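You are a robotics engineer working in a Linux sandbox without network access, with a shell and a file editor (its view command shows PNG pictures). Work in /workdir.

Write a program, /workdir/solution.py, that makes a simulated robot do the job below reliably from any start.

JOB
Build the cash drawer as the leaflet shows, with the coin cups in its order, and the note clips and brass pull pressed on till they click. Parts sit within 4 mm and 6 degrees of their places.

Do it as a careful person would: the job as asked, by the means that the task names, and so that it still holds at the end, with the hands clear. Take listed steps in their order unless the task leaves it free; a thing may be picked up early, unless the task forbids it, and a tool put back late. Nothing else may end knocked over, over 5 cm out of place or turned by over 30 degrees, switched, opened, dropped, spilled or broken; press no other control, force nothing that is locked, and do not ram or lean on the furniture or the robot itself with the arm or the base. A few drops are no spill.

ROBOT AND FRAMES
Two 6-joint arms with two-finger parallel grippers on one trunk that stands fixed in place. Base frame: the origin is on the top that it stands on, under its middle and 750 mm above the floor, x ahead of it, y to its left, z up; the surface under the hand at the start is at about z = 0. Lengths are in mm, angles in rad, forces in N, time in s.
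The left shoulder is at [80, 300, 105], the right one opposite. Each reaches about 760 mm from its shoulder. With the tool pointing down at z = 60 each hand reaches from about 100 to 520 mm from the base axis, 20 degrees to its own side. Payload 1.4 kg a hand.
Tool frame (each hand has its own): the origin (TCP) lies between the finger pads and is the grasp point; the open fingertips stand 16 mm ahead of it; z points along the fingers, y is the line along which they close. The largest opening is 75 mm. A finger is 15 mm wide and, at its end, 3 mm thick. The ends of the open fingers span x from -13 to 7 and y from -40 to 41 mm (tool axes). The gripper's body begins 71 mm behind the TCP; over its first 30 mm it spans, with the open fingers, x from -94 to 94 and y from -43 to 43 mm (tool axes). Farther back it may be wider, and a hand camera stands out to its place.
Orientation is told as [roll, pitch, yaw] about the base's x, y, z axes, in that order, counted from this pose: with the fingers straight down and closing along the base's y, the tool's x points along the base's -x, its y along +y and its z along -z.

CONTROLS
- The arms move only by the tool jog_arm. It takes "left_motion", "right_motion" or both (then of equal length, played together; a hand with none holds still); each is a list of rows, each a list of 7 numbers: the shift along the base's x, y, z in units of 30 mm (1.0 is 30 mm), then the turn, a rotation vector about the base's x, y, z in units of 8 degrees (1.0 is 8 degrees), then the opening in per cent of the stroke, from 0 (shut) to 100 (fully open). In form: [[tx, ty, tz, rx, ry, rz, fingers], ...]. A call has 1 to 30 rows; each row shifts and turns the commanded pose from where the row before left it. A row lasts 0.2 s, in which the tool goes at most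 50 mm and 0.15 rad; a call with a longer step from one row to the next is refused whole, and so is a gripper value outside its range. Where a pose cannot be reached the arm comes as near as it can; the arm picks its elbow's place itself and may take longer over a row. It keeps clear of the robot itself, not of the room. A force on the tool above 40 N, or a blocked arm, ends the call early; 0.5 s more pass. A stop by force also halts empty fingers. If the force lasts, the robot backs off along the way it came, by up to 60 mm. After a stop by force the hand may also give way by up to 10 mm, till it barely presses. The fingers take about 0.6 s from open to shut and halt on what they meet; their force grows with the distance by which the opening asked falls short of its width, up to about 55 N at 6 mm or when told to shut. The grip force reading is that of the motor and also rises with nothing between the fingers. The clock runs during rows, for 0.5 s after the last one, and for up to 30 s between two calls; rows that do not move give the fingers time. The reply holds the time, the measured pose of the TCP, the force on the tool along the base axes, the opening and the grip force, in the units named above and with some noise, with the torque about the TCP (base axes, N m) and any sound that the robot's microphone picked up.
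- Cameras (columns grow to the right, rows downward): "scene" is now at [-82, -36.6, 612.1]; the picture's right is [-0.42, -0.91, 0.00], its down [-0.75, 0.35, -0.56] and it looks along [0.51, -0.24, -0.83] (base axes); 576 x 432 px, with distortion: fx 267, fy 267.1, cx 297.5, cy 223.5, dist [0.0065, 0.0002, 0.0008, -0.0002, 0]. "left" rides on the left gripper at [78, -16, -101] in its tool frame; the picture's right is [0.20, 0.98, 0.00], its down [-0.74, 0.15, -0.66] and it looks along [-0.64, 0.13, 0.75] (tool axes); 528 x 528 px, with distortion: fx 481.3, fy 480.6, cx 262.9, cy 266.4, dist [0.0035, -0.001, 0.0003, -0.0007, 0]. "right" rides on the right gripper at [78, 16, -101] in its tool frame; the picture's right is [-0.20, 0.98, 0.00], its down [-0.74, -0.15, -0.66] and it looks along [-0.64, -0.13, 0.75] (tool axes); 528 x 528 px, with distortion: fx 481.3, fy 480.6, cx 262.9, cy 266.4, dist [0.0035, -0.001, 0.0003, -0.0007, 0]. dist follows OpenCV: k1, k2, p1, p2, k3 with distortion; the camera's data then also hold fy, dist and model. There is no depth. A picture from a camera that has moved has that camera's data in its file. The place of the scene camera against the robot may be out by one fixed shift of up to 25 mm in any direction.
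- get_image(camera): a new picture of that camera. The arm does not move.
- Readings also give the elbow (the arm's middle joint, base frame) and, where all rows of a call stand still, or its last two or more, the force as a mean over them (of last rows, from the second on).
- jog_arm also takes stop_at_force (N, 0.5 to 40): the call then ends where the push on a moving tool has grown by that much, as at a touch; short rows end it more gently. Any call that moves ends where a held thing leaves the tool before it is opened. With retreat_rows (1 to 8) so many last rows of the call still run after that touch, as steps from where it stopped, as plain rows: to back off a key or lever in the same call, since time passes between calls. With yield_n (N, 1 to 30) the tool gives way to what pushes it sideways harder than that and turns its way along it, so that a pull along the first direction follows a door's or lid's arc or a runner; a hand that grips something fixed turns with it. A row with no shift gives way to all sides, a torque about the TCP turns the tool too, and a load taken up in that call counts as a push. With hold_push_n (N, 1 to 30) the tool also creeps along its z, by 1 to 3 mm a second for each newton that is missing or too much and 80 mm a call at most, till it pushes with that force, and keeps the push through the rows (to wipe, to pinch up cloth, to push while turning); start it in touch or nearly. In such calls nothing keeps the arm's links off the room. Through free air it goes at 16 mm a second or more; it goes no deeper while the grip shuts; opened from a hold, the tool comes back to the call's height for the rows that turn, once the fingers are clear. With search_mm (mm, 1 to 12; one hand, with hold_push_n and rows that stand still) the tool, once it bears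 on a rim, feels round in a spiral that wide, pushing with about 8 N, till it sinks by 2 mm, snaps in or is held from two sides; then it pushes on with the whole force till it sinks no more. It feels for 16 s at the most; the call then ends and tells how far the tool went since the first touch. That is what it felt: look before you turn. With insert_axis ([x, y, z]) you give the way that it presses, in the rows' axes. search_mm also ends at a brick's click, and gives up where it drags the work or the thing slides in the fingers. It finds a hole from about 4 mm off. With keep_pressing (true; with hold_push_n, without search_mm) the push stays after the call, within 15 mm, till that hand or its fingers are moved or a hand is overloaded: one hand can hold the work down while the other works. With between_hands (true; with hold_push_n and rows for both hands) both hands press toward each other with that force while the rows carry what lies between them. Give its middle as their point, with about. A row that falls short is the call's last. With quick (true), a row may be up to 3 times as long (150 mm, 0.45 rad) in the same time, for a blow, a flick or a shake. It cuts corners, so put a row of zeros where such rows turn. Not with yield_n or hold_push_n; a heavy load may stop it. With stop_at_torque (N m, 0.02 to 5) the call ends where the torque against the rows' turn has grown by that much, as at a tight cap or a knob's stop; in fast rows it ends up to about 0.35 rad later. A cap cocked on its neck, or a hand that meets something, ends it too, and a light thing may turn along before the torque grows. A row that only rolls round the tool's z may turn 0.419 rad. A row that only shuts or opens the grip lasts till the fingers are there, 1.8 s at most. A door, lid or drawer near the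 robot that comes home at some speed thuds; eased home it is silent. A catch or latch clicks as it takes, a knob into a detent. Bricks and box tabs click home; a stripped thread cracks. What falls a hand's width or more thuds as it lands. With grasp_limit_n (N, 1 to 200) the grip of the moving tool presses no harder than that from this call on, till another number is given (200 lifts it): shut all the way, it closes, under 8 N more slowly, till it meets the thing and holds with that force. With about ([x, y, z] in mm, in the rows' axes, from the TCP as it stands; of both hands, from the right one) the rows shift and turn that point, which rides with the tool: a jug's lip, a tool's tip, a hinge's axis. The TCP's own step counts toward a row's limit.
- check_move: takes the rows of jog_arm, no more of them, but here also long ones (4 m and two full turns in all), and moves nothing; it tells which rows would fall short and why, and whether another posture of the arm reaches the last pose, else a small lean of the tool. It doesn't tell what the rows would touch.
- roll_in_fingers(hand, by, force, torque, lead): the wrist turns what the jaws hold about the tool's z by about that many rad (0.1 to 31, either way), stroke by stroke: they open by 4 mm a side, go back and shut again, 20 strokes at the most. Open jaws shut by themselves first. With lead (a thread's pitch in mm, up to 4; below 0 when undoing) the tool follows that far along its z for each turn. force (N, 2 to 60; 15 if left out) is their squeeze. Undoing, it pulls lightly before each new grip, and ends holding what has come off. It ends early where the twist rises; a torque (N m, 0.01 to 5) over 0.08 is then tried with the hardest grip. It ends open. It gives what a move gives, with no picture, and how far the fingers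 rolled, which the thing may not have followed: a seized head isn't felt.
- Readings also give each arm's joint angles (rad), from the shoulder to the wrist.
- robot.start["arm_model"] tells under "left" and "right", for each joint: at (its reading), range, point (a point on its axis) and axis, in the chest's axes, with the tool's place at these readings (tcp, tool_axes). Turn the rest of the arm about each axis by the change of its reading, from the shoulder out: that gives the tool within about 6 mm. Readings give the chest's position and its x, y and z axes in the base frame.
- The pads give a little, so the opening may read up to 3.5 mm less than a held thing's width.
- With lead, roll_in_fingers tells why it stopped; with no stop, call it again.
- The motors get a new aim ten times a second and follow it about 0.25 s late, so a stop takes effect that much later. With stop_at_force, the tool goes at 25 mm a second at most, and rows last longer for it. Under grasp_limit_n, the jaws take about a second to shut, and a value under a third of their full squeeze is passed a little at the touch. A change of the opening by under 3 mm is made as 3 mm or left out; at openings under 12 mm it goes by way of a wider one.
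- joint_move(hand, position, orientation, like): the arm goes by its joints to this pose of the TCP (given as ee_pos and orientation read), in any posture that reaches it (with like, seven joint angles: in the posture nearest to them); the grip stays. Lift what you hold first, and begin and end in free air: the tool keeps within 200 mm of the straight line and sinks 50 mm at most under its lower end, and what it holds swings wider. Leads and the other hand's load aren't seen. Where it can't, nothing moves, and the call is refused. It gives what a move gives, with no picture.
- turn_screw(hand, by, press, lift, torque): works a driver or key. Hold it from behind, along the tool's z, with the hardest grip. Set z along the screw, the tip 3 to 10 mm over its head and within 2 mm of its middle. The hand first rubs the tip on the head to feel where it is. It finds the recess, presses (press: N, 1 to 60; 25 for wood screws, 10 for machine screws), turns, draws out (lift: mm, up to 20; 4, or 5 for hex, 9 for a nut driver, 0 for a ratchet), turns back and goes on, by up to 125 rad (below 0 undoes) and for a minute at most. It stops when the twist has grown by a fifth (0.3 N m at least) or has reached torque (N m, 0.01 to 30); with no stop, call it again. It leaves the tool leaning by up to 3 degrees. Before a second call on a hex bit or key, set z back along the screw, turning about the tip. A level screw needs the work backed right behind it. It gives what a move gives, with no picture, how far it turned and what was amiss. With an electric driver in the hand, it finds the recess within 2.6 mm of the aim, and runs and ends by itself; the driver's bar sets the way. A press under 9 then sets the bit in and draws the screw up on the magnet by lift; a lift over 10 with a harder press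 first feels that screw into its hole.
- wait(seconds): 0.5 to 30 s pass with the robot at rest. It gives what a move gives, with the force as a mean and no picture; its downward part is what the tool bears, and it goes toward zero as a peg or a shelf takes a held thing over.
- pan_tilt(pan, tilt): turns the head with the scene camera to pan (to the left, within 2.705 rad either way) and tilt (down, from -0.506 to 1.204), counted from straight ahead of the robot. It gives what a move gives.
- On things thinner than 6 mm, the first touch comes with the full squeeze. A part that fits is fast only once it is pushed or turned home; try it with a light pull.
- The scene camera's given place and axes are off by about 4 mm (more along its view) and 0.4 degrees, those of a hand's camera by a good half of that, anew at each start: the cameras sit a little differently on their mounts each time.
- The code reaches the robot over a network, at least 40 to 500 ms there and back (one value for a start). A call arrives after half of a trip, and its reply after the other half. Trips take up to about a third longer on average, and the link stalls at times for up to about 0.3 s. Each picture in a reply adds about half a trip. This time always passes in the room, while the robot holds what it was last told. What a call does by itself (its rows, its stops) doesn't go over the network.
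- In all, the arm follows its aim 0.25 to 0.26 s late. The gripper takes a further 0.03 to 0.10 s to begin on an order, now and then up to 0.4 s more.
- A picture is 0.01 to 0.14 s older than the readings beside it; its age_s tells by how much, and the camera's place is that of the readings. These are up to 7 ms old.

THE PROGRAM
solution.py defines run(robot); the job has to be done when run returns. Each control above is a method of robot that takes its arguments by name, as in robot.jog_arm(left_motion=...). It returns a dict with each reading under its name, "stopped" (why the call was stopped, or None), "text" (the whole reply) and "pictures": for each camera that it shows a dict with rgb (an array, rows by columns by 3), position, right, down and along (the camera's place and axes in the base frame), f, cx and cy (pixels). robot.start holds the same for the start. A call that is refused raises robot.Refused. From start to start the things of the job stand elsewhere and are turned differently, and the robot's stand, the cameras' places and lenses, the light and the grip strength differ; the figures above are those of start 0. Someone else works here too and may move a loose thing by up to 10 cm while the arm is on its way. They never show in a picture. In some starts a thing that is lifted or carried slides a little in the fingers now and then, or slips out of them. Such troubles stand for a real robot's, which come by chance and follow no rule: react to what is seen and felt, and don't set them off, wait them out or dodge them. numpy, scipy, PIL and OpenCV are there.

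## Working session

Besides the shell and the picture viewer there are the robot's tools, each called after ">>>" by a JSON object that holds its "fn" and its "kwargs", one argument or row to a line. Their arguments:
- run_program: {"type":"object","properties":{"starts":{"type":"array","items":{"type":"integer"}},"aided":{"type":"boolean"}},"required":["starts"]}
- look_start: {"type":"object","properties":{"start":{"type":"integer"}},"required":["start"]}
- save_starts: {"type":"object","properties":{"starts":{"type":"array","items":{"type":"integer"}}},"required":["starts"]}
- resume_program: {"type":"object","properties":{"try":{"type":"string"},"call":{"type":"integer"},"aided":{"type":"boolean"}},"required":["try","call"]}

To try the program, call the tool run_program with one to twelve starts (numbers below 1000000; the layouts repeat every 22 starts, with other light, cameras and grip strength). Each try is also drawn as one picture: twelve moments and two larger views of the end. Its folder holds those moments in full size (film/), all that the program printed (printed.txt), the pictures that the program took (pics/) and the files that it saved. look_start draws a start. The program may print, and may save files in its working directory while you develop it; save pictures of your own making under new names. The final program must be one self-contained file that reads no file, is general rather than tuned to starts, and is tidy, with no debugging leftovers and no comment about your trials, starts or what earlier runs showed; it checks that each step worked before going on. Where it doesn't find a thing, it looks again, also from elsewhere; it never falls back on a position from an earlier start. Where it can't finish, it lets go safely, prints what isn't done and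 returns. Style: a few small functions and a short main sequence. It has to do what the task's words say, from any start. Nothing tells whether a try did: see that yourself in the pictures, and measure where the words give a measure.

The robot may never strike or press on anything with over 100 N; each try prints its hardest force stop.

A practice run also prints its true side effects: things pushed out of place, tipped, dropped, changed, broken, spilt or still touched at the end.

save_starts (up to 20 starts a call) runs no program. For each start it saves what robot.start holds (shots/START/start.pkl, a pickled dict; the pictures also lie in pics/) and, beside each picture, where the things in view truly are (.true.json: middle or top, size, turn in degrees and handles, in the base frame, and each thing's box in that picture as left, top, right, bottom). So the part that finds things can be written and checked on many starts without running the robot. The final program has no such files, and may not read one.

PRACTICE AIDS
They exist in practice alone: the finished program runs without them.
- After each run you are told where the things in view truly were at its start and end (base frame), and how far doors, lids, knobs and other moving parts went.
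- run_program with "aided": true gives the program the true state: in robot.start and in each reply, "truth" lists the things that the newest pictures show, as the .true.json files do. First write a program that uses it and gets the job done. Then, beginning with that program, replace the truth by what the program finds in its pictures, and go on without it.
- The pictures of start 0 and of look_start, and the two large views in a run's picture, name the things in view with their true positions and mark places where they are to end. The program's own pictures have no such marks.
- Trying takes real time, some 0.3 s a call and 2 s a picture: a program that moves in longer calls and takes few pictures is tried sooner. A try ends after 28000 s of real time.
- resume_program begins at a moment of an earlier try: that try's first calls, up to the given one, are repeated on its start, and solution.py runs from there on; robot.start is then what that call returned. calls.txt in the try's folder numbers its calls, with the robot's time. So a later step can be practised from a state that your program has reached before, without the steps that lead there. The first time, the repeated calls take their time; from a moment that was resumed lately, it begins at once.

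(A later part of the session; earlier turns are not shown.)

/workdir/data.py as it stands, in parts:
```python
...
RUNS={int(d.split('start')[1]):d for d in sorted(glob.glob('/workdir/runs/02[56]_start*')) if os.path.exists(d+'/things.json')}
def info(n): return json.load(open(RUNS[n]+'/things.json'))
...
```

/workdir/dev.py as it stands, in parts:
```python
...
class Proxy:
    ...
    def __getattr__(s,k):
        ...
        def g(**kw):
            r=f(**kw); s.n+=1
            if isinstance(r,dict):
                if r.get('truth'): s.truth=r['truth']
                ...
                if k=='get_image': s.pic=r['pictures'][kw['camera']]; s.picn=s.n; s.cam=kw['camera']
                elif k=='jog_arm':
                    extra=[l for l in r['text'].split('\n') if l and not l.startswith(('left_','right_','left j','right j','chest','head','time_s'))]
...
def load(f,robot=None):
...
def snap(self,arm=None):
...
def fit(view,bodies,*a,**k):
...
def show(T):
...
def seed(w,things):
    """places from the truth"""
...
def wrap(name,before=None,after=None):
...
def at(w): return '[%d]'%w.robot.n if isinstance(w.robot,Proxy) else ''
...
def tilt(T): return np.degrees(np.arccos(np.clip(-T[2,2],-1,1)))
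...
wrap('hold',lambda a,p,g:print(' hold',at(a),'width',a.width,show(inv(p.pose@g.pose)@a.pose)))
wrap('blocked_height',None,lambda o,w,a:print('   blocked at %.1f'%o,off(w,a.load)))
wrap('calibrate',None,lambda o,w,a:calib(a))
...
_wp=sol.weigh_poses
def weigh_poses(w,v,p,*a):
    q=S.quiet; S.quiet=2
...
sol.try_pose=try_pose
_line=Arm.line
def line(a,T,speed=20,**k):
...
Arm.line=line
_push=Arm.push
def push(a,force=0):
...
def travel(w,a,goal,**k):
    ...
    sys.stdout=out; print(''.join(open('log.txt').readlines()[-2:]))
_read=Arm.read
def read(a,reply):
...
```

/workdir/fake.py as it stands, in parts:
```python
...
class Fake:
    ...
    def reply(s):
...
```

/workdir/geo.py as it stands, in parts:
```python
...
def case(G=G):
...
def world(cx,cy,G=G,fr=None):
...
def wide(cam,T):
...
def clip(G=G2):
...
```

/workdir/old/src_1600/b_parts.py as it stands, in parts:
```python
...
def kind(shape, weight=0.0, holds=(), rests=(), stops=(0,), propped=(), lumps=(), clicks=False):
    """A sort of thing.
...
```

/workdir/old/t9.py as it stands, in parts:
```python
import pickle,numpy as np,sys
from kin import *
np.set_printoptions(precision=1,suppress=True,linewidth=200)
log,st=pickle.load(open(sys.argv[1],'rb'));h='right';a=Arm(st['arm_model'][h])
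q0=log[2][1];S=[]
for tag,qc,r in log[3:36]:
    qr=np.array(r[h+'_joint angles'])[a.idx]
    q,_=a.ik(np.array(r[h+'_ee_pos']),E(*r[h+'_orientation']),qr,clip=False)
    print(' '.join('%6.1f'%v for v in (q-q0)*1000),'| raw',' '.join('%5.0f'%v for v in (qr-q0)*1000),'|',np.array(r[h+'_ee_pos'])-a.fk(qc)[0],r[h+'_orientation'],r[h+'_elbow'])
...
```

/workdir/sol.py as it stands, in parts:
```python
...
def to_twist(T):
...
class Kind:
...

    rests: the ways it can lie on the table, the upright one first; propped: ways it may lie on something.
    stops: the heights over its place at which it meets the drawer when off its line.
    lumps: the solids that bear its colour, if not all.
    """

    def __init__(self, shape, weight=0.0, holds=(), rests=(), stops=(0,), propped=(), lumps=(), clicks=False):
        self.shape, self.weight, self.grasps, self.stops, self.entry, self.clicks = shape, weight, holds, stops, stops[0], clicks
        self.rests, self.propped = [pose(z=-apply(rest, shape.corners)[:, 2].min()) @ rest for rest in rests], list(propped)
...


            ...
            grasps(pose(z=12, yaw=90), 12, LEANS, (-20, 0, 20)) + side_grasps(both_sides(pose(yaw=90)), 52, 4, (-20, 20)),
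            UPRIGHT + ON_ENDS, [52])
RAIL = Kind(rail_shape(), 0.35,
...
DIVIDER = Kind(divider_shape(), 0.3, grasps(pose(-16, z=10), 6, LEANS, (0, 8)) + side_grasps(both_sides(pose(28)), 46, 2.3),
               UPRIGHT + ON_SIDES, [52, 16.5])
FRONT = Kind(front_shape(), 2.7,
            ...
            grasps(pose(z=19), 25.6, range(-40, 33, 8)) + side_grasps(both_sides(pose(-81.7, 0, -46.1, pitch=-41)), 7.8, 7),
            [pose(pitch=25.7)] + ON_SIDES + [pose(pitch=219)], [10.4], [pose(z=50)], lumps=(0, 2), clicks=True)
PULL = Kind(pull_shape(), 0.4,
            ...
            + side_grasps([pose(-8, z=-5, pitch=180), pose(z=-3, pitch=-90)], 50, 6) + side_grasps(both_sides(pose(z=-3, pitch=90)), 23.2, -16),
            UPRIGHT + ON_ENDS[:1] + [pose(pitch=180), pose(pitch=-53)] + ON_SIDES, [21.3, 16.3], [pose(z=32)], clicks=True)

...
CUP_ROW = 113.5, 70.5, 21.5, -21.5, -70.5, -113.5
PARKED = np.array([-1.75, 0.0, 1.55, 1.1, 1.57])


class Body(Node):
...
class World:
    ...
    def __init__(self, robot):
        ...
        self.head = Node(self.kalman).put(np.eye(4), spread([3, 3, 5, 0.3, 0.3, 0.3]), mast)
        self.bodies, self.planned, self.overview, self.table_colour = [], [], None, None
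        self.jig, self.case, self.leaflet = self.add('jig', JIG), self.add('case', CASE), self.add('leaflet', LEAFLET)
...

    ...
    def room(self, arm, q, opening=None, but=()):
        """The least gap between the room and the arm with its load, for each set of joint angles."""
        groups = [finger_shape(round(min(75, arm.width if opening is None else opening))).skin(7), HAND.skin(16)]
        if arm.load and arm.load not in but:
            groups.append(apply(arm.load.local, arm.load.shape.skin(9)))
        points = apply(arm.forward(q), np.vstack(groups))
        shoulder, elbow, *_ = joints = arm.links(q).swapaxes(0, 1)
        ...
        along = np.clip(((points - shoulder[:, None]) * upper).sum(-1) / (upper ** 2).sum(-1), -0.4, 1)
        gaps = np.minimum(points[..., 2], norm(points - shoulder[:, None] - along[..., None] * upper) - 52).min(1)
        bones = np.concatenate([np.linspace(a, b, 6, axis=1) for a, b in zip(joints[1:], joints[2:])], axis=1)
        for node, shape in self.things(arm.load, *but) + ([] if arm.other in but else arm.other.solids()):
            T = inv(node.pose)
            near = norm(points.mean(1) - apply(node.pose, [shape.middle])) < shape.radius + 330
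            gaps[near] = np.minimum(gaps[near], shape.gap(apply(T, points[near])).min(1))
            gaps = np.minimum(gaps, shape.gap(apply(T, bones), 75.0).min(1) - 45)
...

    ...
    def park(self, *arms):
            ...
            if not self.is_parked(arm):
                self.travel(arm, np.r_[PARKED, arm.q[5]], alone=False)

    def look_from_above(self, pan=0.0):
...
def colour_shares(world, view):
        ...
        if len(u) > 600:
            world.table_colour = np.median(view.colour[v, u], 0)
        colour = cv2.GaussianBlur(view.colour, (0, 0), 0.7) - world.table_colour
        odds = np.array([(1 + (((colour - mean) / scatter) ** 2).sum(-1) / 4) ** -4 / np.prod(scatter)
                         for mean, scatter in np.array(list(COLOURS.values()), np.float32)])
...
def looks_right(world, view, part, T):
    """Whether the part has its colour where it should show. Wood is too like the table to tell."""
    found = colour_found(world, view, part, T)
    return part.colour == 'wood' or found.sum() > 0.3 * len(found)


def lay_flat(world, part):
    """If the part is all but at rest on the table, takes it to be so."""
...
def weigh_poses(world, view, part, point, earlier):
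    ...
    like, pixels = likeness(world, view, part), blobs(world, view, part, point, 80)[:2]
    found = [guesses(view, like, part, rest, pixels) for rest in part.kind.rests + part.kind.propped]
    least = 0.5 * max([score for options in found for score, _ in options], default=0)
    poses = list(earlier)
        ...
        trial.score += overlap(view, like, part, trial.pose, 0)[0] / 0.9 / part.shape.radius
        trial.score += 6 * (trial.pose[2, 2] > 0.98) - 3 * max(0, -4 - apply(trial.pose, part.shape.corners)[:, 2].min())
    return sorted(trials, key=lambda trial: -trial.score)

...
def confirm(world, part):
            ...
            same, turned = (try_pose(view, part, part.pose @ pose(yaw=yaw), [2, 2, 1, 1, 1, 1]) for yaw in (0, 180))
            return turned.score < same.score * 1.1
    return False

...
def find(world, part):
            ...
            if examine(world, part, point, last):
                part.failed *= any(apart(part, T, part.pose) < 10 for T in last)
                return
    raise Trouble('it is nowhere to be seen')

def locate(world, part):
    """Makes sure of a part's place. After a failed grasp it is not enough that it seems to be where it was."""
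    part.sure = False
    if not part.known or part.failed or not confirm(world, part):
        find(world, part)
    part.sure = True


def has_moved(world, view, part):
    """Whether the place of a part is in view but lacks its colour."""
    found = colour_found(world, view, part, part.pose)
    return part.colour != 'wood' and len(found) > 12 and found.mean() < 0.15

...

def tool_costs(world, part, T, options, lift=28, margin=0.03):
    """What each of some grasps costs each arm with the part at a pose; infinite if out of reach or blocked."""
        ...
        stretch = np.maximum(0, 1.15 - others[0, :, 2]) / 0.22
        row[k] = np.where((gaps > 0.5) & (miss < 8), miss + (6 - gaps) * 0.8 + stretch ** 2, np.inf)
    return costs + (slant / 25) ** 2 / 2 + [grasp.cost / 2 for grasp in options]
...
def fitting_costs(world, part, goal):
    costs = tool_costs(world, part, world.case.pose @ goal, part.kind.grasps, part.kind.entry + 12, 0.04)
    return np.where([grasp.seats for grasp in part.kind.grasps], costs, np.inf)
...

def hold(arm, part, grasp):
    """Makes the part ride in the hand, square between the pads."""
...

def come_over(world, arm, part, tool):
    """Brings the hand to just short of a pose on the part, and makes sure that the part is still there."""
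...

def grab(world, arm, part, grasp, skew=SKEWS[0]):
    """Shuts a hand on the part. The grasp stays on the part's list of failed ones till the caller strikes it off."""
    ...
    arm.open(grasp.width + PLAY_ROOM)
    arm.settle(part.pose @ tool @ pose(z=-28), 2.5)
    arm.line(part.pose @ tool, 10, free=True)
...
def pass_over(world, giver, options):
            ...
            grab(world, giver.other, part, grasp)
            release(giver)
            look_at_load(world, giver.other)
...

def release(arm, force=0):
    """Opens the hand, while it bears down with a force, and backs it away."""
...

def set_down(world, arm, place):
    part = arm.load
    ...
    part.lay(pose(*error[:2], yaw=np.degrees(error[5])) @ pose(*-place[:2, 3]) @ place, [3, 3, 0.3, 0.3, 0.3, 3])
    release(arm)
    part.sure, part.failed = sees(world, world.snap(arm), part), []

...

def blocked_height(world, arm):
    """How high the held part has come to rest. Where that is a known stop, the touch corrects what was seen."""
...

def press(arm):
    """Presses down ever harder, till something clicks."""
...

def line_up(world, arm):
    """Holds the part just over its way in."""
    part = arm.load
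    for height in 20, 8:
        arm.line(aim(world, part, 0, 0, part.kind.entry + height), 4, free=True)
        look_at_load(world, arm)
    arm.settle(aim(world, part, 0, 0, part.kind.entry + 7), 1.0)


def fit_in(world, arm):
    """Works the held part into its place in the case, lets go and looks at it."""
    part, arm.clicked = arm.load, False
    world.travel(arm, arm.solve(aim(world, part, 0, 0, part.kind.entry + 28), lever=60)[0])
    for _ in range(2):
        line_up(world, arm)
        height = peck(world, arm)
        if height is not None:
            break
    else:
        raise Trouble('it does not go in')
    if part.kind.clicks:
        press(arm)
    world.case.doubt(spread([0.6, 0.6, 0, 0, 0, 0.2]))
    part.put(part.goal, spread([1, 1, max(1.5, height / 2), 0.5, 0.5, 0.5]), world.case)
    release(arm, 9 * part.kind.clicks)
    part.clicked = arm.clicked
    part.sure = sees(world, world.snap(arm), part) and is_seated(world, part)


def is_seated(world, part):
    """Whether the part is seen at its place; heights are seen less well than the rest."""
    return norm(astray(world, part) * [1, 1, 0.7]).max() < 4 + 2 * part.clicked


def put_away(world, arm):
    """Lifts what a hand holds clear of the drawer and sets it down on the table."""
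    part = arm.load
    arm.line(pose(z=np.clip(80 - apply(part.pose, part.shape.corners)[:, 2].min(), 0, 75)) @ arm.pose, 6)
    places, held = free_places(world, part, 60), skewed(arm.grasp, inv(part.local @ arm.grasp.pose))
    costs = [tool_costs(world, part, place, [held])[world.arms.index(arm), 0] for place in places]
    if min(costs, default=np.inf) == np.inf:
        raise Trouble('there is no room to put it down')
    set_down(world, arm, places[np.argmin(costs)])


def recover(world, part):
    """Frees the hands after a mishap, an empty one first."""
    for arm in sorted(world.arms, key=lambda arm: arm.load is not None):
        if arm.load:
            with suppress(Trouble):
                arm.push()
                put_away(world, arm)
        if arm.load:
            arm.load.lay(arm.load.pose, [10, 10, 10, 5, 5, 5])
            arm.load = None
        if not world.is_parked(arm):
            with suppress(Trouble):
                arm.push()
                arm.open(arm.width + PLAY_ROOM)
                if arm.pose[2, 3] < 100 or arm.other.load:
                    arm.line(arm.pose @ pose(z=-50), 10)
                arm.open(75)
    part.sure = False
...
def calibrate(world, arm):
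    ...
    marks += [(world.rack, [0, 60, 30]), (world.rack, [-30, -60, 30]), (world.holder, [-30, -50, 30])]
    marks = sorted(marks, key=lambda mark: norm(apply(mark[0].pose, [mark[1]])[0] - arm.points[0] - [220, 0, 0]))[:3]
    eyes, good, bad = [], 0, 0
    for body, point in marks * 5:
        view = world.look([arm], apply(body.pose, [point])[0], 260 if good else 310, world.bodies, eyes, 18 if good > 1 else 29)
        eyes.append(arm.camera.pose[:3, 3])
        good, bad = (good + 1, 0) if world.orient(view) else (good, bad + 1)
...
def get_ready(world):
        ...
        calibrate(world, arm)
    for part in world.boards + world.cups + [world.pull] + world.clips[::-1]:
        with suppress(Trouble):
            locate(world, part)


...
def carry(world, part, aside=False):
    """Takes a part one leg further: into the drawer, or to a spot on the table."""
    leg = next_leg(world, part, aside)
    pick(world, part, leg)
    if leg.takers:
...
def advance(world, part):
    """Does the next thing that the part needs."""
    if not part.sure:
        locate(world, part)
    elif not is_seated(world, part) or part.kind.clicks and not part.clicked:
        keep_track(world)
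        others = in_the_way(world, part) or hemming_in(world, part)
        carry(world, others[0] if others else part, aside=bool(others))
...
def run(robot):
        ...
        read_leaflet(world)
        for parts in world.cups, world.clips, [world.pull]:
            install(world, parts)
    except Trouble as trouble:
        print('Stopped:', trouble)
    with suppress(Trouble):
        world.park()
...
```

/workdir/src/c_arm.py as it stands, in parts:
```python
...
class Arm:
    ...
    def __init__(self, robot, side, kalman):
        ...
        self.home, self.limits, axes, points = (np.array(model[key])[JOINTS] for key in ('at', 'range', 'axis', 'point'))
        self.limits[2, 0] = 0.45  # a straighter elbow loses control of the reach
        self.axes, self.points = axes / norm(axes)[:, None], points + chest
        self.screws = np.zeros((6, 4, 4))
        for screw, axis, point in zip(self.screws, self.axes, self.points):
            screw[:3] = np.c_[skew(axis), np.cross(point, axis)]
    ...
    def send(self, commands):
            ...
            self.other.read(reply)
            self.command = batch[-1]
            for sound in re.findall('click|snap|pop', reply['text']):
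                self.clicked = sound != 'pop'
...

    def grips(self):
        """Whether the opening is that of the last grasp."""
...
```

```bash
cd /workdir && cp -r src old/src_030 && cat > e1.py <<'EOF'
from sub import *
f='src/b_parts.py'
sub(f,"""    stops: the heights over its place at which it meets the drawer when off its line.
""","""    entry: the height over its place at which it first meets the drawer; slack: the x at which it has most room there.
""")
sub(f,"""rests=(), stops=(0,), propped=(), lumps=(), clicks=False):
        self.shape, self.weight, self.grasps, self.stops, self.entry, self.clicks = shape, weight, holds, stops, stops[0], clicks""",
"""rests=(), entry=0, propped=(), lumps=(), slack=0.0, clicks=False):
        self.shape, self.weight, self.grasps, self.entry, self.slack, self.clicks = shape, weight, holds, entry, slack, clicks""")
sub(f,"UPRIGHT + ON_ENDS, [52])","UPRIGHT + ON_ENDS, 52)")
sub(f,"UPRIGHT + ON_ENDS, [52])","UPRIGHT + ON_ENDS, 52)")
sub(f,"[52, 16.5])","52, slack=-0.8)")
sub(f,"[54])","54, slack=-1.0)")
sub(f,"[68])","68)")
sub(f,"[10.4], [pose(z=50)]","10.4, [pose(z=50)]")
sub(f,"[21.3, 16.3], [pose","21.3, [pose")

f='src/c_arm.py'
sub(f,"""        self.limits[2, 0] = 0.45 ""","""        self.limits += np.outer([0.012] * 5 + [0.035], [1, -1])  # the robot shifts an aim that is at a joint's end
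        self.limits[2, 0] = 0.45 """)
sub(f,"""        self.screws = np.zeros((6, 4, 4))
""","""        self.column = Shape([rod(self.points[0] * [1, 1, 0], self.points[0] * [1, 1, 0] + [0, 0, 415], 55)])
        self.screws = np.zeros((6, 4, 4))
""")
sub(f,"""            self.command = batch[-1]
""","""            self.command = self.q + self.lag(self.sense) if 'out of reach' in reply['text'] else batch[-1]
""")
sub(f,"""    def grips(self):""","""    def anchor(self, q):
        \"\"\"Goes by the joints to angles close by, after which the robot's aim is known exactly.\"\"\"
        T = self.forward(q, raw=True)
        turn = Rotation.from_matrix((T @ inv(TOOL_DOWN))[:3, :3]).as_euler('xyz')
        with suppress(self.robot.Refused):
            self.read(self.robot.joint_move(hand=self.side, position=T[:3, 3].tolist(), orientation=turn.tolist(),
                                            like=np.insert(q, 2, 0).tolist()))
            self.command = q

    def grips(self):""")

f='src/e_world.py'
sub(f,"""PARKED = np.array([-1.75, 0.0, 1.55, 1.1, 1.57])
""","""PARKED = np.array([-1.75, 0.0, 1.55, 1.1, 1.57])
SELF_GAP = 17.0  # the robot does not let a hand come nearer to its own body
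""")
sub(f,"self.overview, self.table_colour = [], [], None, None","self.overview, self.table_colours = [], [], None, {}")
sub(f,'''for each set of joint angles."""
        groups''','''for each set of joint angles.

        If the other arm is among the things left out, it is taken to be parked.
        """
        groups''')
sub(f,"upper) - 52).min(1)","upper) - 52 - SELF_GAP).min(1)")
sub(f,"""([] if arm.other in but else arm.other.solids()):
            T = inv(node.pose)
""","""([(ORIGIN, arm.other.column)] if arm.other in but else arm.other.solids()):
            T, spare = inv(node.pose), SELF_GAP * (node is ORIGIN)
""")
sub(f,"shape.gap(apply(T, points[near])).min(1))","shape.gap(apply(T, points[near]), 30 + spare).min(1) - spare)")
sub(f,"""                self.travel(arm, np.r_[PARKED, arm.q[5]], alone=False)
""","""                q = np.r_[PARKED, np.clip(arm.q[5], -1.5, 1.5)]
                self.travel(arm, q, alone=False)
                arm.anchor(q)
""")

f='src/f_finding.py'
sub(f,"""            world.table_colour = np.median(view.colour[v, u], 0)
        colour = cv2.GaussianBlur(view.colour, (0, 0), 0.7) - world.table_colour
""","""            world.table_colours[view.camera] = np.median(view.colour[v, u], 0)
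        colour = cv2.GaussianBlur(view.colour, (0, 0), 0.7) - world.table_colours.get(view.camera, np.median(view.colour, (0, 1)))
""")
sub(f,"""    found = colour_found(world, view, part, T)
    return part.colour == 'wood' or found.sum() > 0.3 * len(found)
""","""    found = [1] if part.colour == 'wood' else colour_found(world, view, part, T)
    return np.sum(found) > 0.3 * len(found)
""")
cut(f,"def lay_flat","def weigh_poses",'''def floor_under(world, point):
    """What a thing at a point would rest on, as a pose: the case's bottom, the rack's or the table."""
    for body, top in (world.case, 8), (world.rack, 6):
        if body.shape.gap(apply(inv(body.pose), [[*point[:2], 3]]))[0] < 0:
            return pose(z=top)
    return pose()


def lay_flat(world, part):
    """If the part is all but at rest on its floor, takes it to be so."""
    to_floor = inv(floor_under(world, part.middle))
    for rest in part.kind.rests:
        T = to_floor @ part.pose @ inv(rest)
        if abs(T[2, 3]) < 5 and T[2, 2] > 0.996:
            for k, sigma in (2, 0.3), (3, 0.004), (4, 0.004):
                T = to_floor @ part.pose @ inv(rest)
                world.kalman.observe((adjoint(rest) @ part.jacobian())[k], [-T[2, 3], -T[2, 1], T[2, 0]][k - 2], sigma)
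            return


def clash(world, part, T):
    """A penalty for a pose at which the part would reach into the table or into other things."""
    points, others = apply(pose(z=3) @ T, part.kind.painted.skin(6)), [body for body in world.bodies if body.sure and body is not part]
    inside = sum((body.shape.gap(apply(inv(body.pose), points)) < -1.5).sum() for body in others)
    return min(inside, 20) + 3 * max(0, -4 - apply(T, part.shape.corners)[:, 2].min())


def is_taken(world, part, T):
    """Whether another part of the same kind is known to have this pose."""
    return any(other.sure and other.kind is part.kind and apart(part, T, other.pose) < 15 for other in world.parts if other is not part)


''')
sub(f,"""    found = [guesses(view, like, part, rest, pixels) for rest in part.kind.rests + part.kind.propped]
""","""    rests = [floor_under(world, point) @ rest for rest in part.kind.rests] + part.kind.propped
    found = [guesses(view, like, part, rest, pixels) for rest in rests]
""")
sub(f,"""- 3 * max(0, -4 - apply(trial.pose, part.shape.corners)[:, 2].min())
    return sorted(trials, key""","""- clash(world, part, trial.pose)
    return sorted((trial for trial in trials if not is_taken(world, part, trial.pose)), key""")
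sub(f,"""            return turned.score < same.score * 1.1
""","""            if same.share > (0.62 if part.colour == 'wood' else 0.45):
                return turned.score < same.score * 1.1 and not is_taken(world, part, part.pose)
""")
sub(f,"""                part.failed *= any(apart(part, T, part.pose) < 10 for T in last)
""","""                part.sure = True
                part.failed *= any(apart(part, T, part.pose) < 10 for T in last)
""")
cut(f,"def locate","def has_moved",'''def locate(world, part):
    """Makes sure of a part's place. After failed grasps it is not enough that it seems to be where it was."""
    part.sure = False
    part.sure = part.known and len(part.failed) < 2 and confirm(world, part)
    if not part.sure:
        find(world, part)


''')
sub(f,"""    found = colour_found(world, view, part, part.pose)
    return part.colour != 'wood' and len(found) > 12 and found.mean() < 0.15""","""    found = [] if part.colour == 'wood' else colour_found(world, view, part, part.pose)
    return len(found) > 12 and np.mean(found) < 0.15""")

f='src/g_planning.py'
sub(f,"lift=28, margin=0.03):","lift=28, margin=0.02):")
sub(f,"part.kind.entry + 12, 0.04)","part.kind.entry + 12, 0.03)")
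sub(f,"""        row[k] = np.where((gaps > 0.5) & (miss < 8), miss + (6 - gaps) * 0.8 + stretch ** 2, np.inf)""",
"""        cramp = np.maximum(0, 1 - np.abs(np.array([q, *others])[..., None] - arm.limits).min((0, 2, 3)) / 0.12)
        row[k] = np.where((gaps > 0.5) & (miss < 8), miss + (6 - gaps) * 0.8 + stretch ** 2 + 1.5 * cramp ** 2, np.inf)""")

f='src/h_handling.py'
cut(f,"PECKS =","def hold",'''STROKES = np.array([[2.5, 0], [-2.5, 0], [-1.2, 2.5], [-1.2, -2.5], [0.4, -2.5], [0.4, 2.5], [2.5, 1.4], [-3, 1.4], [-3, -1.4], [3, -1.4]])
STROKES = np.r_[STROKES, STROKES * 1.6]
SEAT = 5  # a part that is blocked no higher than this is on its seat


''')
cut(f,"def come_over","def grab",'''def stand_off(world, arm, tool, least):
    """A tool pose drawn back at least so far, and till the fingers can open wide."""
    poses = tool @ np.array([pose(z=-least - more) for more in range(0, 51, 10)])
    q = arm.solve(poses, lever=60)[0]
    return poses[np.min([world.room(arm, q, opening) for opening in (35, 55, 75)], 0).clip(max=4).argmax()]


def come_over(world, arm, part, tool):
    """Brings the hand to just short of a pose on the part, and makes sure that the part is still there."""
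    world.travel(arm, arm.solve(stand_off(world, arm, part.pose @ tool, 55), lever=60)[0])
    for _ in range(3):
        before = part.pose @ tool
        if not sees(world, world.snap(arm), part):
            raise Trouble('it is not where it was')
        if norm(to_twist(inv(before) @ part.pose @ tool) * [1, 1, 1, 60, 60, 60]) < 6:
            break
        arm.line(stand_off(world, arm, part.pose @ tool, 50))
    arm.line(stand_off(world, arm, part.pose @ tool, 30), 10, free=True)
    if not sees(world, world.snap(arm), part):
        raise Trouble('it is not where it was')


''')
sub(f,"arm.settle(part.pose @ tool @ pose(z=-28), 2.5)","arm.settle(stand_off(world, arm, part.pose @ tool, 30), 2.5)")
sub(f,"release(giver)","release(world, giver)")
cut(f,"def release","def set_down",'''def release(world, arm, force=0, back=60):
    """Opens the hand, while it bears down with a force, and backs it away."""
    arm.load = None
    arm.push(force)
    arm.open(arm.width + PLAY_ROOM)
    arm.line(stand_off(world, arm, arm.pose, back), 12, free=True)
    arm.open(75)


def look_at_load(world, arm):
    """Measures how the held part lies in the fingers, where it may have slid or swung."""
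    part, view = arm.load, world.snap(arm)
    world.orient(view)
    for slack in 1, 3, 7:
        part.doubt(spread([1.5 * slack, 0, 1.5 * slack, 0.3, 1.5 * slack, 0.3 * slack ** 2], inv(part.local)))
        share, weight = fit(view, [part], 0.5)[part]
        if share >= 0.5 and weight > 8:
            return
    raise Trouble('it does not show in the hand')


''')
sub(f,"    release(arm)\n","    release(world, arm)\n")
cut(f,"def blocked_height","def press",'''def offset(world, part):
    """How far the part is off its place: across on average, and upward at its highest corner."""
    off = astray(world, part)
    return np.r_[off[:, :2].mean(0), off[:, 2].max()]


def step_down(world, arm, spot):
    """Tries to lower the held part, level, by a step. Boards swing easily, so they are watched all the way."""
    part, before = arm.load, offset(world, arm.load)
    arm.line(aim(world, part, *spot - 0.6 * np.clip(before[:2] - spot, -1.5, 1.5), before[2] - 9), 3)
    if part in world.boards or offset(world, part)[2] > before[2] - 5:
        look_at_load(world, arm)
    return offset(world, part)


def slide(world, arm, spot):
    """Drags the held part towards a spot while it bears lightly on what blocks it. Returns where it got to."""
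    way = spot - offset(world, arm.load)[:2]
    goal, drag = pose(*way) @ arm.pose, 0.8 * way / max(norm(way), 1)
    for _ in range(3):
        arm.line(goal, 1.2, force=np.r_[drag, -5])
        short = (goal - arm.pose)[:3, 3]
        if norm(short[:2]) < 1 or short[2] > 1.5:
            break
        drag += 0.3 * np.clip(short[:2], -4, 4)
    return offset(world, arm.load)[:2]


def has_swung(arm):
    return turn_between(inv(arm.grasp.pose), arm.load.local) > 16


def work_in(world, arm):
    """Lowers the held part, and feels about for the way on wherever it is blocked. Returns the height reached."""
    centre = spot = np.array([arm.load.kind.slack, 0])
    lowest, tries = offset(world, arm.load)[2], 0
    while True:
        off = step_down(world, arm, spot)
        if off[2] < lowest - 3:
            centre = spot = off[:2] if tries else centre
            lowest, tries = off[2], 0
        elif off[2] < SEAT or tries == len(STROKES) or has_swung(arm):
            return off[2]
        else:
            lowest = lowest if tries else off[2]
            spot, tries = slide(world, arm, centre + STROKES[tries]), tries + 1


''')
cut(f,"def line_up","def is_seated",'''def line_up(world, arm):
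    """Holds the part just over its way in."""
    part = arm.load
    for height in 20, 8:
        arm.line(aim(world, part, part.kind.slack, 0, part.kind.entry + height), 4, free=True)
        look_at_load(world, arm)
    arm.settle(aim(world, part, part.kind.slack, 0, part.kind.entry + 7), 1.0)


def fit_in(world, arm):
    """Works the held part into its place in the case, lets go and looks at it.

    A board that has swung in the fingers, but is well inside its slots, is left to slide down by itself.
    """
    part, arm.clicked = arm.load, False
    world.travel(arm, arm.solve(aim(world, part, 0, 0, part.kind.entry + 28), lever=60)[0])
    for last_try in False, False, True:
        line_up(world, arm)
        height = work_in(world, arm)
        if height < SEAT or has_swung(arm) and part in world.boards and height < part.kind.entry - 10:
            break
        if last_try or has_swung(arm):
            raise Trouble('it does not go in')
    if part.kind.clicks:
        press(arm)
    world.case.doubt(spread([0.6, 0.6, 0, 0, 0, 0.2]))
    part.put(part.goal, spread([3, 3, max(1, height / 2), 0.5, 0.5, 0.5]), world.case)
    release(world, arm, 9 * part.kind.clicks)
    part.clicked = arm.clicked
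    part.sure = sees(world, world.snap(arm), part) and is_seated(world, part)


''')
cut(f,"def put_away",None,'''def put_away(world, arm):
    """Lifts what a hand holds clear of the drawer and sets it down: on the table, else across the case's walls."""
    part = arm.load
    places, held = list(free_places(world, part, 60)), skewed(arm.grasp, inv(part.local @ arm.grasp.pose))
    costs = [tool_costs(world, part, place, [held])[world.arms.index(arm), 0] for place in places]
    if part.kind in (BACK, RAIL, FRONT):
        places.append(world.case.pose @ pose(-0.25 * part.goal[0, 3], 0, part.kind.entry) @ part.goal)
        costs.append(99)
    if min(costs, default=np.inf) == np.inf:
        raise Trouble('there is no room to put it down')
    arm.line(pose(z=np.clip(80 - apply(part.pose, part.shape.corners)[:, 2].min(), 0, 75)) @ arm.pose, 6)
    set_down(world, arm, places[np.argmin(costs)])


def recover(world, part):
    """Frees the hands after a mishap, an empty one first."""
    for arm in sorted(world.arms, key=lambda arm: arm.load is not None):
        if arm.load:
            with suppress(Trouble):
                arm.push()
                put_away(world, arm)
        if arm.load:
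            arm.load.lay(arm.load.pose, [10, 10, 10, 5, 5, 5])
        if arm.load or not world.is_parked(arm):
            with suppress(Trouble):
                release(world, arm, back=50 * (arm.pose[2, 3] < 100 or arm.other.load is not None))
    part.sure = False
''')

f='src/i_main.py'
sub(f,"""    marks = sorted(marks, key=lambda mark: norm(apply(mark[0].pose, [mark[1]])[0] - arm.points[0] - [220, 0, 0]))[:3]
    eyes, good, bad = [], 0, 0
    for body, point in marks * 5:
        view = world.look([arm], apply(body.pose, [point])[0], 260 if good else 310, world.bodies, eyes, 18 if good > 1 else 29)
""","""    points = sorted((apply(body.pose, [point])[0] for body, point in marks), key=lambda point: norm(point - arm.points[0] - [220, 0, 0]))
    eyes, good, bad = [], 0, 0
    for point in points[:3] * 6:
        try:
            view = world.look([arm], point, 260 if good else 310, world.bodies, eyes, 18 if good > 1 else 29)
        except Trouble:
            continue
""")
sub(f,"""    for part in world.boards + world.cups + [world.pull] + world.clips[::-1]:
        with suppress(Trouble):
            locate(world, part)
""","""    for part in world.boards + [world.pull] + world.clips[::-1]:
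        with suppress(Trouble):
            part.sure = confirm(world, part)
    for part in world.parts:
        if not part.sure:
            with suppress(Trouble):
                find(world, part)
""")
sub(f,"""    leg = next_leg(world, part, aside)
""","""    if not part.sure:
        locate(world, part)
    part.sure = False
    leg = next_leg(world, part, aside)
""")
sub(f,"""        for parts in world.cups, world.clips, [world.pull]:
            install(world, parts)
""","""        for parts in world.cups, world.clips, [world.pull]:
            install(world, parts)
        keep_track(world)
        install(world, world.parts)
""")
f='dev.py'
sub(f,"wrap('blocked_height',None,lambda o,w,a:print('   blocked at %.1f'%o,off(w,a.load)))","wrap('work_in',None,lambda o,w,a:print('   WORKED to %.1f'%o,at(w),off(w,a.load)))\nwrap('step_down',None,lambda o,w,a,s:print('   step',at(w),s,'top %.1f'%o[2],off(w,a.load),'F %.0f %.0f %.0f'%tuple(a.force)))\nwrap('slide',None,lambda o,w,a,s:print('   slide',at(w),s,'->',offset(w,a.load),'F %.0f %.0f %.0f'%tuple(a.force)))\nwrap('find',lambda w,p:print('find',p.name,at(w)),lambda o,w,p:print('FOUND',p.name,at(w),show(p.pose)))")
cut(f,"_line=Arm.line","_push=Arm.push","")
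cut(f,"_read=Arm.read",None,"")
sub(f,"elif k=='jog_arm':","elif k in('jog_arm','joint_move'):")
sub(f,"            r=f(**kw); s.n+=1\n","            try: r=f(**kw)\n            except s.Refused as e: print('   REFUSED',k,s.n,e); s.n+=1; raise\n            s.n+=1\n")
EOF
python e1.py && python build.py && python -c "import dev" && cat t9.py && (python -m pyflakes sol.py 2>&1 | head); head -5 runs/032_start5/calls.txt; grep -c . runs/032_start5/calls.txt; grep -n "joint_move" runs/03[1-4]*/calls.txt | head -5
```

```text
# planner on all saved layouts with true poses
from data import *
class V:
    open=np.ones((4,4)); maps={'shares':dict(table=np.ones((4,4)),wood=0,pale=0)}
    def project(s,p): return p[...,:2]
    def lookup(s,im,p): return np.ones(p.shape[:-1])
def job(n):
    class R: start=pickle.load(open(f'/workdir/shots/{n}/start.pkl','rb'))
    w=World(R()); w.overview=V()
    T=info(n)['things'] if n in RUNS else [t for c in ('scene','left','right') for t in json.load(open(f'/workdir/shots/{n}/pics/000_{c}.true.json'))['things']]
    T=list({(t['name'],tuple(np.round(np.array(t['centre'])/15))):t for t in T}.values())
    try: seed(w,T)
    except Exception as e: return '%d no truth'%n
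    for c,y in zip(w.cups,CUP_ROW): c.goal=pose(-74.5,y,8)
    out='%d y=%.0f'%(n,w.case.pose[1,3]); t0=time.time(); o=sys.stdout; sys.stdout=io.StringIO()
    def seq():
        yield from w.boards+w.cups
        for _ in range(3):
            if all(c.known for c in w.clips): share_out_holes(w)
            yield [c for c in w.clips if not c.fitted][0]
        yield w.pull
    for p in seq():
        if not p.known: out+=' ?'+p.name[:5]; continue
        s=''
        try:
            for k in range(7):
                others=in_the_way(w,p) or hemming_in(w,p); q=others[0] if others else p
                l=next_leg(w,q,bool(others)); i=[g is l.grasp for g in q.kind.grasps].index(True); a=w.arms.index(l.arm)
                c0=picking_costs(w,q)[0][a,i]; c1=(fitting_costs(w,q,q.goal) if l.place is None else tool_costs(w,q,l.place,q.kind.grasps)); c1=c1[a,i] if not l.takers else c1[1-a,[g is l.takers[0] for g in q.kind.grasps].index(True)]
                m=''
                if l.takers:
                    T=q.pose; q.put(inv(l.grasp.pose),np.eye(6),l.arm); l.arm.load=q
                    m='P%d'%next((j for j,g in enumerate(l.takers) if meeting(w,l.arm,g) is not None),-1); l.arm.load=None; q.lay(T,[1]*6)
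                s+='%s%s%.0f+%.0f%s%s,'%('aside-'+q.name[:5]+'-' if others else '',l.arm.side[0],c0,c1,'s'*(l.skew is not SKEWS[0]),m)
                if l.place is None: break
                q.lay(l.place,[1]*6)
        except Trouble as e: s+=str(e)
        if not(k==0 and len(s)<7 and c0+c1<5.5): out+=' | %s %s'%(p.name[:10],s)
        p.put(p.goal,np.eye(6)*1e-6,w.case); p.fitted=True
    sys.stdout=o
    return out+' (%.0fs)'%(time.time()-t0)
import multiprocessing as mp
cv2.setNumThreads(0)
for s in mp.Pool(2).imap(job,eval(sys.argv[1])): print(s,flush=True)
python3.13: No module named pyflakes
1 2.2 s jog_arm
2 4.7 s jog_arm
3 5.1 s check_move
4 5.4 s check_move
5 9.7 s jog_arm
44
runs/032_start5/calls.txt:24:24 56.5 s joint_move
runs/032_start5/calls.txt:27:27 61.8 s joint_move
runs/032_start5/calls.txt:30:30 67.5 s joint_move
runs/032_start5/calls.txt:33:33 73.6 s joint_move
runs/034_start18/calls.txt:10:10 24.0 s joint_move
```

```bash
cd /workdir && time python t9.py 'range(20)' 2>&1 | cut -c1-330
```

```text
0 y=-215 | green cup r3+4, | note clip l3+0,r0+3, | note clip r3+3, | note clip l3+0,r0+3, | brass pull l7+0s,r0+0, (24s)
1 y=-215 | oak front no grasp gets at it | yellow cup aside-white-l0+0,no grasp gets at it | note clip l3+0,r0+3, | note clip r3+0,l0+3P0, | note clip l3+0,r0+3, (24s)
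2 y=-165 | red cup l0+0,r0+3, | green cup l0+0,r0+3, | black cup l0+0,r0+3, | note clip r7+0s,l0+2P2, | note clip l3+3, | note clip l3+0,r1+2, | brass pull l0+0,r1+0, (27s)
3 y=-15 | oak front aside-brass-l0+0,r0+0, | green cup l3+0s,l0+3, | white cup l0+7, | note clip l3+3, | note clip l3+3, | note clip l3+7, (18s)
4 y=-15 | red cup l0+0,l0+3, | green cup l0+0,l0+3, | yellow cup no grasp gets at it | note clip l3+3, | note clip l3+3, | note clip l3+7, | brass pull l0+0,l0+0, (15s)
5 y=-215 | note clip l3+0,r0+3, | note clip r3+3, | note clip l3+0,r1+2, (13s)
6 y=-115 | oak front aside-blue -r0+0,r0+0, | yellow cup l0+0,r0+3, | note clip l3+10, | note clip l3+3, | note clip l0+2P0, (16s)
7 y=85 | back board r0+0,l0+0, | note clip l3+3, | note clip l3+3, | note clip l3+3, (14s)
8 y=-165 | red cup l0+8, | black cup l0+0,r3+3, | note clip l3+0,r0+3, | note clip l3+4, | note clip l0+2P0, (15s)
9 y=-215 | yellow cup r2+4, | white cup l7+0s,r1+5, | note clip l3+0,r1+2, | note clip r3+3, | note clip l3+0,r1+2, (20s)
10 y=-165 | green cup r0+0,r0+3, | blue cup aside-black-r0+0,no grasp gets at it | yellow cup r4+3, | note clip l3+0,r2+3, | note clip l3+4, | note clip l3+0,r0+0,r1+2, (19s)
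11 y=-215 | yellow cup r7+4s, | note clip l0+2P1, | note clip r3+3, | note clip l0+0,r1+2, (13s)
12 y=-265 | black cup r5+4, | note clip l3+0,r0+3, | note clip r3+3, | note clip r3+3, | brass pull l12+0s,r0+0, (19s)
13 y=-265 | red cup l0+0,r0+3, | green cup l0+0,r0+3, | yellow cup r3+3s, | note clip l3+0,r1+2, | note clip r3+3, | note clip r3+3, | brass pull r5+2s,r0+0, (28s)
14 y=-215 | red cup r0+0,r0+3, | yellow cup r3+4, | black cup l1+0,r0+3, | note clip l0+2P0, | note clip aside-note -l3+0,aside-note -l0+0,no grasp gets at it (17s)
15 y=-165 | red cup l2+4, | blue cup r2+0,r0+3, | note clip l3+0,r0+3, | note clip l3+4, | note clip l3+0,r1+2, (12s)
16 y=-115 | black cup l0+0,r0+3, | note clip l3+10, | note clip l3+3, | note clip l3+0,r1+2, (13s)
17 y=-165 | red cup r0+0,r0+3, | green cup l0+0,l0+4, | blue cup r0+8, | yellow cup r4+3, | black cup r6+3, | note clip l3+0,r0+3, | note clip l3+4, | note clip l3+0,r1+3, | brass pull r6+1s,r0+0, (22s)
18 y=-215 | oak front aside-yello-r3+0s,r1+1, | note clip l1+0,r1+2, | note clip l0+3P0, | note clip aside-brass-r0+1,l7+1s,l0+2P0, (25s)
19 y=-215 | green cup r2+4, | yellow cup no grasp gets at it | note clip l3+0,r0+3, | note clip r3+3, | note clip l3+0,r1+2, (14s)
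real	3m7.128s
user	6m6.076s
sys	0m1.159s
```

```bash
cd /workdir && cat why.py | head -40; cat > t11.py <<'EOF'
from data import *
def mk(n):
    class R: start=pickle.load(open(f'/workdir/shots/{n}/start.pkl','rb'))
    w=World(R())
    T=info(n)['things'] if n in RUNS else [t for c in ('scene','left','right') for t in json.load(open(f'/workdir/shots/{n}/pics/000_{c}.true.json'))['things']]
    T=list({(t['name'],tuple(np.round(np.array(t['centre'])/15))):t for t in T}.values())
    seed(w,T); return w,T
if __name__=='__main__':
  for n,name in (1,'oak'),(1,'yellow'),(4,'yellow'),(10,'blue'),(19,'yellow'),(14,'note'):
    w,T=mk(n)
    for p in w.parts:
        if name in p.name:
            out=[]
            for g in 0,8,17:
                sol.SELF_GAP=g; out.append(picking_costs(w,p)[0].min(1))
            print(n,p.name,show(p.pose),*out)
    print([ (t['name'],t['centre'],t['size']) for t in T if name in t['name']])
EOF
python t11.py
```

```text
from dev import *
def why(w,part,T,lift=25):
    for arm in w.arms:
        for g in part.kind.grasps:
            q,m=arm.solve(T@g.pose,margin=.03); q2,m2=arm.solve(pose(z=lift)@T@g.pose,q,margin=.03)
            if max(m,m2)>25: continue
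            pts=apply(arm.forward(q),np.vstack([finger_shape(round(min(75,g.width+PLAY_ROOM))).skin(7),HAND.skin(16)]))
            gaps=[(round(float(s.gap(apply(inv(n.pose),pts)).min()),1),getattr(n,'name','?')+('*' if s is SURROUNDINGS else '')) for n,s in w.things(part)]+[(round(float(pts[:,2].min()),1),'table')]
            print(arm.side,show(g.pose),'miss %.0f %.0f'%(m,m2),q.round(1),sorted(gaps)[:2])
1 oak front (141.0 -439.0 35.0 | 0.00 0.00 -175.00) [ inf 0.23] [ inf 0.38] [inf inf]
[('oak drawer front', [141.0, -439.0, 35.0], [316.0, 18.0, 70.0])]
1 yellow cup (144.0 -199.0 0.0 | 0.00 0.00 151.00) [0.68  inf] [3.88  inf] [inf inf]
[('yellow plug', [331.0, 280.0, 7.0], [14.0, 13.0, 46.0])]
4 yellow cup (157.0 255.0 0.0 | 0.00 0.00 103.00) [inf inf] [inf inf] [inf inf]
[('yellow plug', [331.0, 400.0, 7.0], [14.0, 13.0, 46.0])]
10 blue cup (158.0 -254.0 0.0 | 0.00 0.00 -50.00) [ inf 4.67] [inf inf] [inf inf]
[]
19 yellow cup (155.0 -232.0 0.0 | 0.00 0.00 -167.00) [6.38 3.17] [6.38 6.83] [inf inf]
[('yellow plug', [331.0, 280.0, 7.0], [14.0, 13.0, 46.0])]
14 note clip (465.0 150.0 51.5 | 0.00 0.00 0.00) [2.6 inf] [2.6 inf] [2.6 inf]
14 note clip (421.9 72.7 13.0 | 90.00 0.00 113.00) [inf inf] [inf inf] [inf inf]
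14 note clip (260.6 67.3 13.0 | 90.00 0.00 -163.00) [0. 0.] [0. 0.] [0. 0.]
[('note clip', [426.0, 150.0, 34.0], [26.0, 92.0, 68.0]), ('note clip', [421.0, 30.0, 13.0], [26.0, 92.0, 68.0]), ('note clip', [303.0, 62.0, 13.0], [26.0, 92.0, 68.0])]
```

```bash
cd /workdir && ls runs/03[1-4]*/*.pkl; cat x11.py x12.py | head -60; cat > t12.py <<'EOF'
from t11 import *
def why(w,part,T,lift=28):
    for arm in w.arms:
      for si,sk in enumerate(SKEWS):
        for gi,g in enumerate(part.kind.grasps):
            tool=T@g.pose@sk
            if -tool[2,2]<.45: continue
            q,m=arm.solve(tool,margin=.02); q2,m2=arm.solve(np.array([pose(z=lift)@tool,tool@pose(z=-28)]),q,margin=.02)
            if max(m,*m2)>12: continue
            sol.SELF_GAP=0
            print(arm.side,gi,si,'tilt %.0f miss %.0f %.0f %.0f'%(tilt(tool),m,*m2),q.round(2),w.room(arm,np.vstack([q,q2]),g.width+12,[part,arm.other]).round(0))
if __name__=='__main__':
    w,T=mk(int(sys.argv[1])); p=[p for p in w.parts if sys.argv[2] in p.name][int(sys.argv[3]) if len(sys.argv)>3 else 0]; why(w,p,p.pose)
EOF
python t12.py 4 yellow | head -50
```

```text
runs/034_start18/probe.pkl
from dev import *
import re
out,rq=pickle.load(open('runs/034_start18/probe.pkl','rb'))
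w,_=load('runs/030_start18/ck0120.pkl' if os.path.exists('runs/030_start18/ck0120.pkl') else sorted(__import__('glob').glob('runs/030_start18/ck*'))[0])
L,R=w.arms; w.kalman.x*=0; R.q=rq
rows=[]
mast=Shape(STAND.solids[1:2]); foot=Shape(STAND.solids[:1])
for qs,t in out:
    m=re.search(r'row (\d+): ([^;]*); short by ([\d.]+)',t)
    k=int(m[1])-1 if m else 5
    q=qs[k]; T=L.forward(q)
    hand=apply(T,np.r_[finger_shape(75).skin(7),HAND.skin(16)]); j=L.links(q); bones=np.concatenate([np.linspace(a,b,8) for a,b in zip(j[1:],j[2:])])
    def oth(p,far): return min(s.gap(apply(inv(n.pose),p),far).min() for n,s in R.solids())
    rows.append((m[2][:34] if m else 'ok',float(m[3]) if m else 0,k,mast.gap(hand,200.).min(),foot.gap(hand,200.).min(),mast.gap(bones,250.).min()-45,oth(hand,200.),oth(bones,250.)-45,*T[:3,3]))
rows.sort(key=lambda r:(r[0],min(r[3:8])))
for r in rows:
    if r[0]!='ok' or min(r[3:8])<22: print('%-36s short %3d row %d | mast %4d foot %4d bones %4d | other %4d %4d | %4d %4d %4d'%r)
from dev import *
for f in 'runs/030_start8/tr0511.pkl','runs/030_start18/tr0955.pkl','runs/030_start8/tr0722.pkl':
    w,_=load(f); arm=w.arms[1]; part=arm.load
    places=free_places(w,part,60); held=skewed(arm.grasp,inv(part.local@arm.grasp.pose))
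    costs=np.array([tool_costs(w,part,p,[held])[1,0] for p in places])
    print(len(places),np.sort(costs)[:5],[show(p) for p in places[:3]])
left 1 0 tilt 24 miss 0 0 0 [-0.03 -0.07  2.35  1.27  1.49  0.18] [-39. -33. -26.]
left 3 0 tilt 16 miss 0 0 0 [-0.   -0.22  2.4   1.23  1.51  0.21] [-46. -37. -33.]
left 5 0 tilt 8 miss 0 0 0 [ 0.03 -0.38  2.45  1.2   1.54  0.25] [-46. -41. -40.]
left 7 0 tilt 0 miss 0 0 0 [ 0.07 -0.54  2.5   1.17  1.57  0.29] [-45. -41. -41.]
left 8 0 tilt 8 miss 0 11 9 [ 0.92 -1.05  2.67  1.46  1.7  -2.  ] [-51. -46. -47.]
left 9 0 tilt 8 miss 0 0 0 [ 0.13 -0.7   2.55  1.16  1.62  0.35] [-45. -36. -37.]
left 11 0 tilt 16 miss 0 0 0 [ 0.22 -0.86  2.6   1.15  1.69  0.43] [-47. -37. -42.]
left 13 0 tilt 24 miss 0 0 0 [ 0.37 -1.01  2.64  1.17  1.8   0.56] [-50. -39. -39.]
left 14 0 tilt 60 miss 0 3 6 [0.01 0.7  2.05 1.43 1.36 0.12] [-35.  -9. -24.]
left 24 0 tilt 60 miss 0 0 0 [ 2.32  0.36  2.76  0.99  2.07 -0.32] [-47. -51. -50.]
left 34 0 tilt 60 miss 0 0 0 [-1.16  0.4   2.66  1.03  1.03  0.35] [-37. -29. -27.]
left 63 0 tilt 60 miss 0 0 0 [ 1.01  0.66  2.13  1.37  1.86 -0.17] [-37. -11. -23.]
left 1 1 tilt 24 miss 0 0 0 [ 0.02 -0.07  2.35  1.27  1.47  0.02] [-34. -28. -21.]
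left 3 1 tilt 16 miss 0 0 0 [ 0.05 -0.22  2.4   1.23  1.5   0.05] [-43. -34. -29.]
left 5 1 tilt 8 miss 0 0 0 [ 0.08 -0.37  2.45  1.19  1.53  0.1 ] [-51. -39. -37.]
left 7 1 tilt 0 miss 0 0 0 [ 0.13 -0.53  2.5   1.17  1.57  0.15] [-44. -43. -43.]
left 9 1 tilt 8 miss 0 0 0 [ 0.21 -0.68  2.55  1.15  1.63  0.22] [-50. -47. -48.]
left 11 1 tilt 16 miss 0 0 0 [ 0.31 -0.84  2.59  1.14  1.71  0.31] [-51. -44. -48.]
left 13 1 tilt 24 miss 0 0 0 [ 0.48 -0.98  2.63  1.16  1.84  0.45] [-46. -47. -43.]
left 14 1 tilt 60 miss 0 4 7 [ 0.05  0.7   2.05  1.43  1.33 -0.07] [-44. -17. -32.]
left 24 1 tilt 60 miss 0 0 0 [ 2.39  0.35  2.78  0.99  2.02 -0.49] [-48. -51. -49.]
left 34 1 tilt 60 miss 0 0 0 [-1.11  0.4   2.64  1.03  0.99  0.18] [-43. -37. -47.]
left 63 1 tilt 60 miss 0 0 0 [ 1.05  0.65  2.14  1.37  1.83 -0.36] [-43. -15. -29.]
left 1 2 tilt 24 miss 0 0 0 [-0.07 -0.08  2.36  1.28  1.51  0.35] [-25. -21. -18.]
left 3 2 tilt 16 miss 0 0 0 [-0.05 -0.23  2.41  1.24  1.52  0.37] [-25. -22. -21.]
left 5 2 tilt 8 miss 0 0 0 [-0.03 -0.39  2.46  1.21  1.54  0.4 ] [-27. -21. -22.]
left 6 2 tilt 0 miss 3 4 4 [ 0.7  -0.9   2.62  1.42  1.58 -2.  ] [-50. -31. -31.]
left 7 2 tilt 0 miss 0 0 0 [ 0.   -0.55  2.51  1.18  1.57  0.44] [-29. -21. -21.]
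left 8 2 tilt 8 miss 0 1 3 [ 0.97 -1.    2.66  1.42  1.7  -1.74] [-50. -41. -41.]
left 9 2 tilt 8 miss 0 0 0 [ 0.05 -0.72  2.56  1.17  1.61  0.49] [-42. -28. -31.]
left 10 2 tilt 16 miss 0 5 8 [ 1.4  -1.    2.71  1.45  1.85 -1.3 ] [-51. -47. -49.]
left 11 2 tilt 16 miss 0 0 0 [ 0.13 -0.89  2.61  1.16  1.67  0.55] [-51. -40. -47.]
left 12 2 tilt 24 miss 0 10 11 [ 1.78 -0.89  2.75  1.47  1.95 -0.89] [-50. -52. -51.]
left 13 2 tilt 24 miss 0 0 0 [ 0.26 -1.05  2.65  1.18  1.76  0.66] [-49. -45. -48.]
left 14 2 tilt 60 miss 0 3 6 [-0.02  0.69  2.07  1.43  1.39  0.31] [-44. -17. -32.]
left 24 2 tilt 60 miss 0 0 0 [ 2.26  0.35  2.74  0.99  2.13 -0.16] [-48. -50. -46.]
left 34 2 tilt 60 miss 0 0 0 [-1.21  0.4   2.68  1.03  1.07  0.53] [-43. -28. -29.]
left 63 2 tilt 60 miss 0 0 0 [0.98 0.66 2.12 1.38 1.88 0.02] [-43. -15. -29.]
left 1 3 tilt 26 miss 0 0 0 [-0.17 -0.09  2.38  1.26  1.39  0.06] [-39. -33. -27.]
left 3 3 tilt 18 miss 0 0 0 [-0.16 -0.24  2.43  1.22  1.4   0.06] [-45. -37. -34.]
left 5 3 tilt 12 miss 0 0 0 [-0.15 -0.4   2.48  1.19  1.4   0.08] [-46. -41. -42.]
left 6 3 tilt 9 miss 6 12 9 [ 0.89 -0.77  2.61  1.45  1.66 -2.  ] [-51. -34. -31.]
left 7 3 tilt 9 miss 0 0 0 [-0.14 -0.56  2.53  1.17  1.41  0.09] [-48. -44. -49.]
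left 8 3 tilt 12 miss 0 8 6 [ 1.08 -0.83  2.65  1.44  1.75 -1.81] [-49. -40. -40.]
left 9 3 tilt 12 miss 0 0 0 [-0.12 -0.74  2.58  1.15  1.43  0.11] [-47. -43. -46.]
left 10 3 tilt 18 miss 0 8 7 [ 1.39 -0.81  2.69  1.44  1.84 -1.48] [-51. -48. -46.]
left 11 3 tilt 18 miss 0 0 0 [-0.09 -0.92  2.62  1.14  1.45  0.13] [-50. -48. -48.]
left 12 3 tilt 26 miss 0 9 7 [ 1.67 -0.73  2.73  1.44  1.91 -1.16] [-50. -50. -49.]
left 13 3 tilt 26 miss 0 0 0 [-0.03 -1.11  2.66  1.15  1.49  0.18] [-50. -48. -50.]
left 14 3 tilt 60 miss 0 0 1 [-0.08  0.68  2.09  1.4   1.29  0.07] [-40. -12. -27.]Exception ignored on flushing sys.stdout:
BrokenPipeError: [Errno 32] Broken pipe
```

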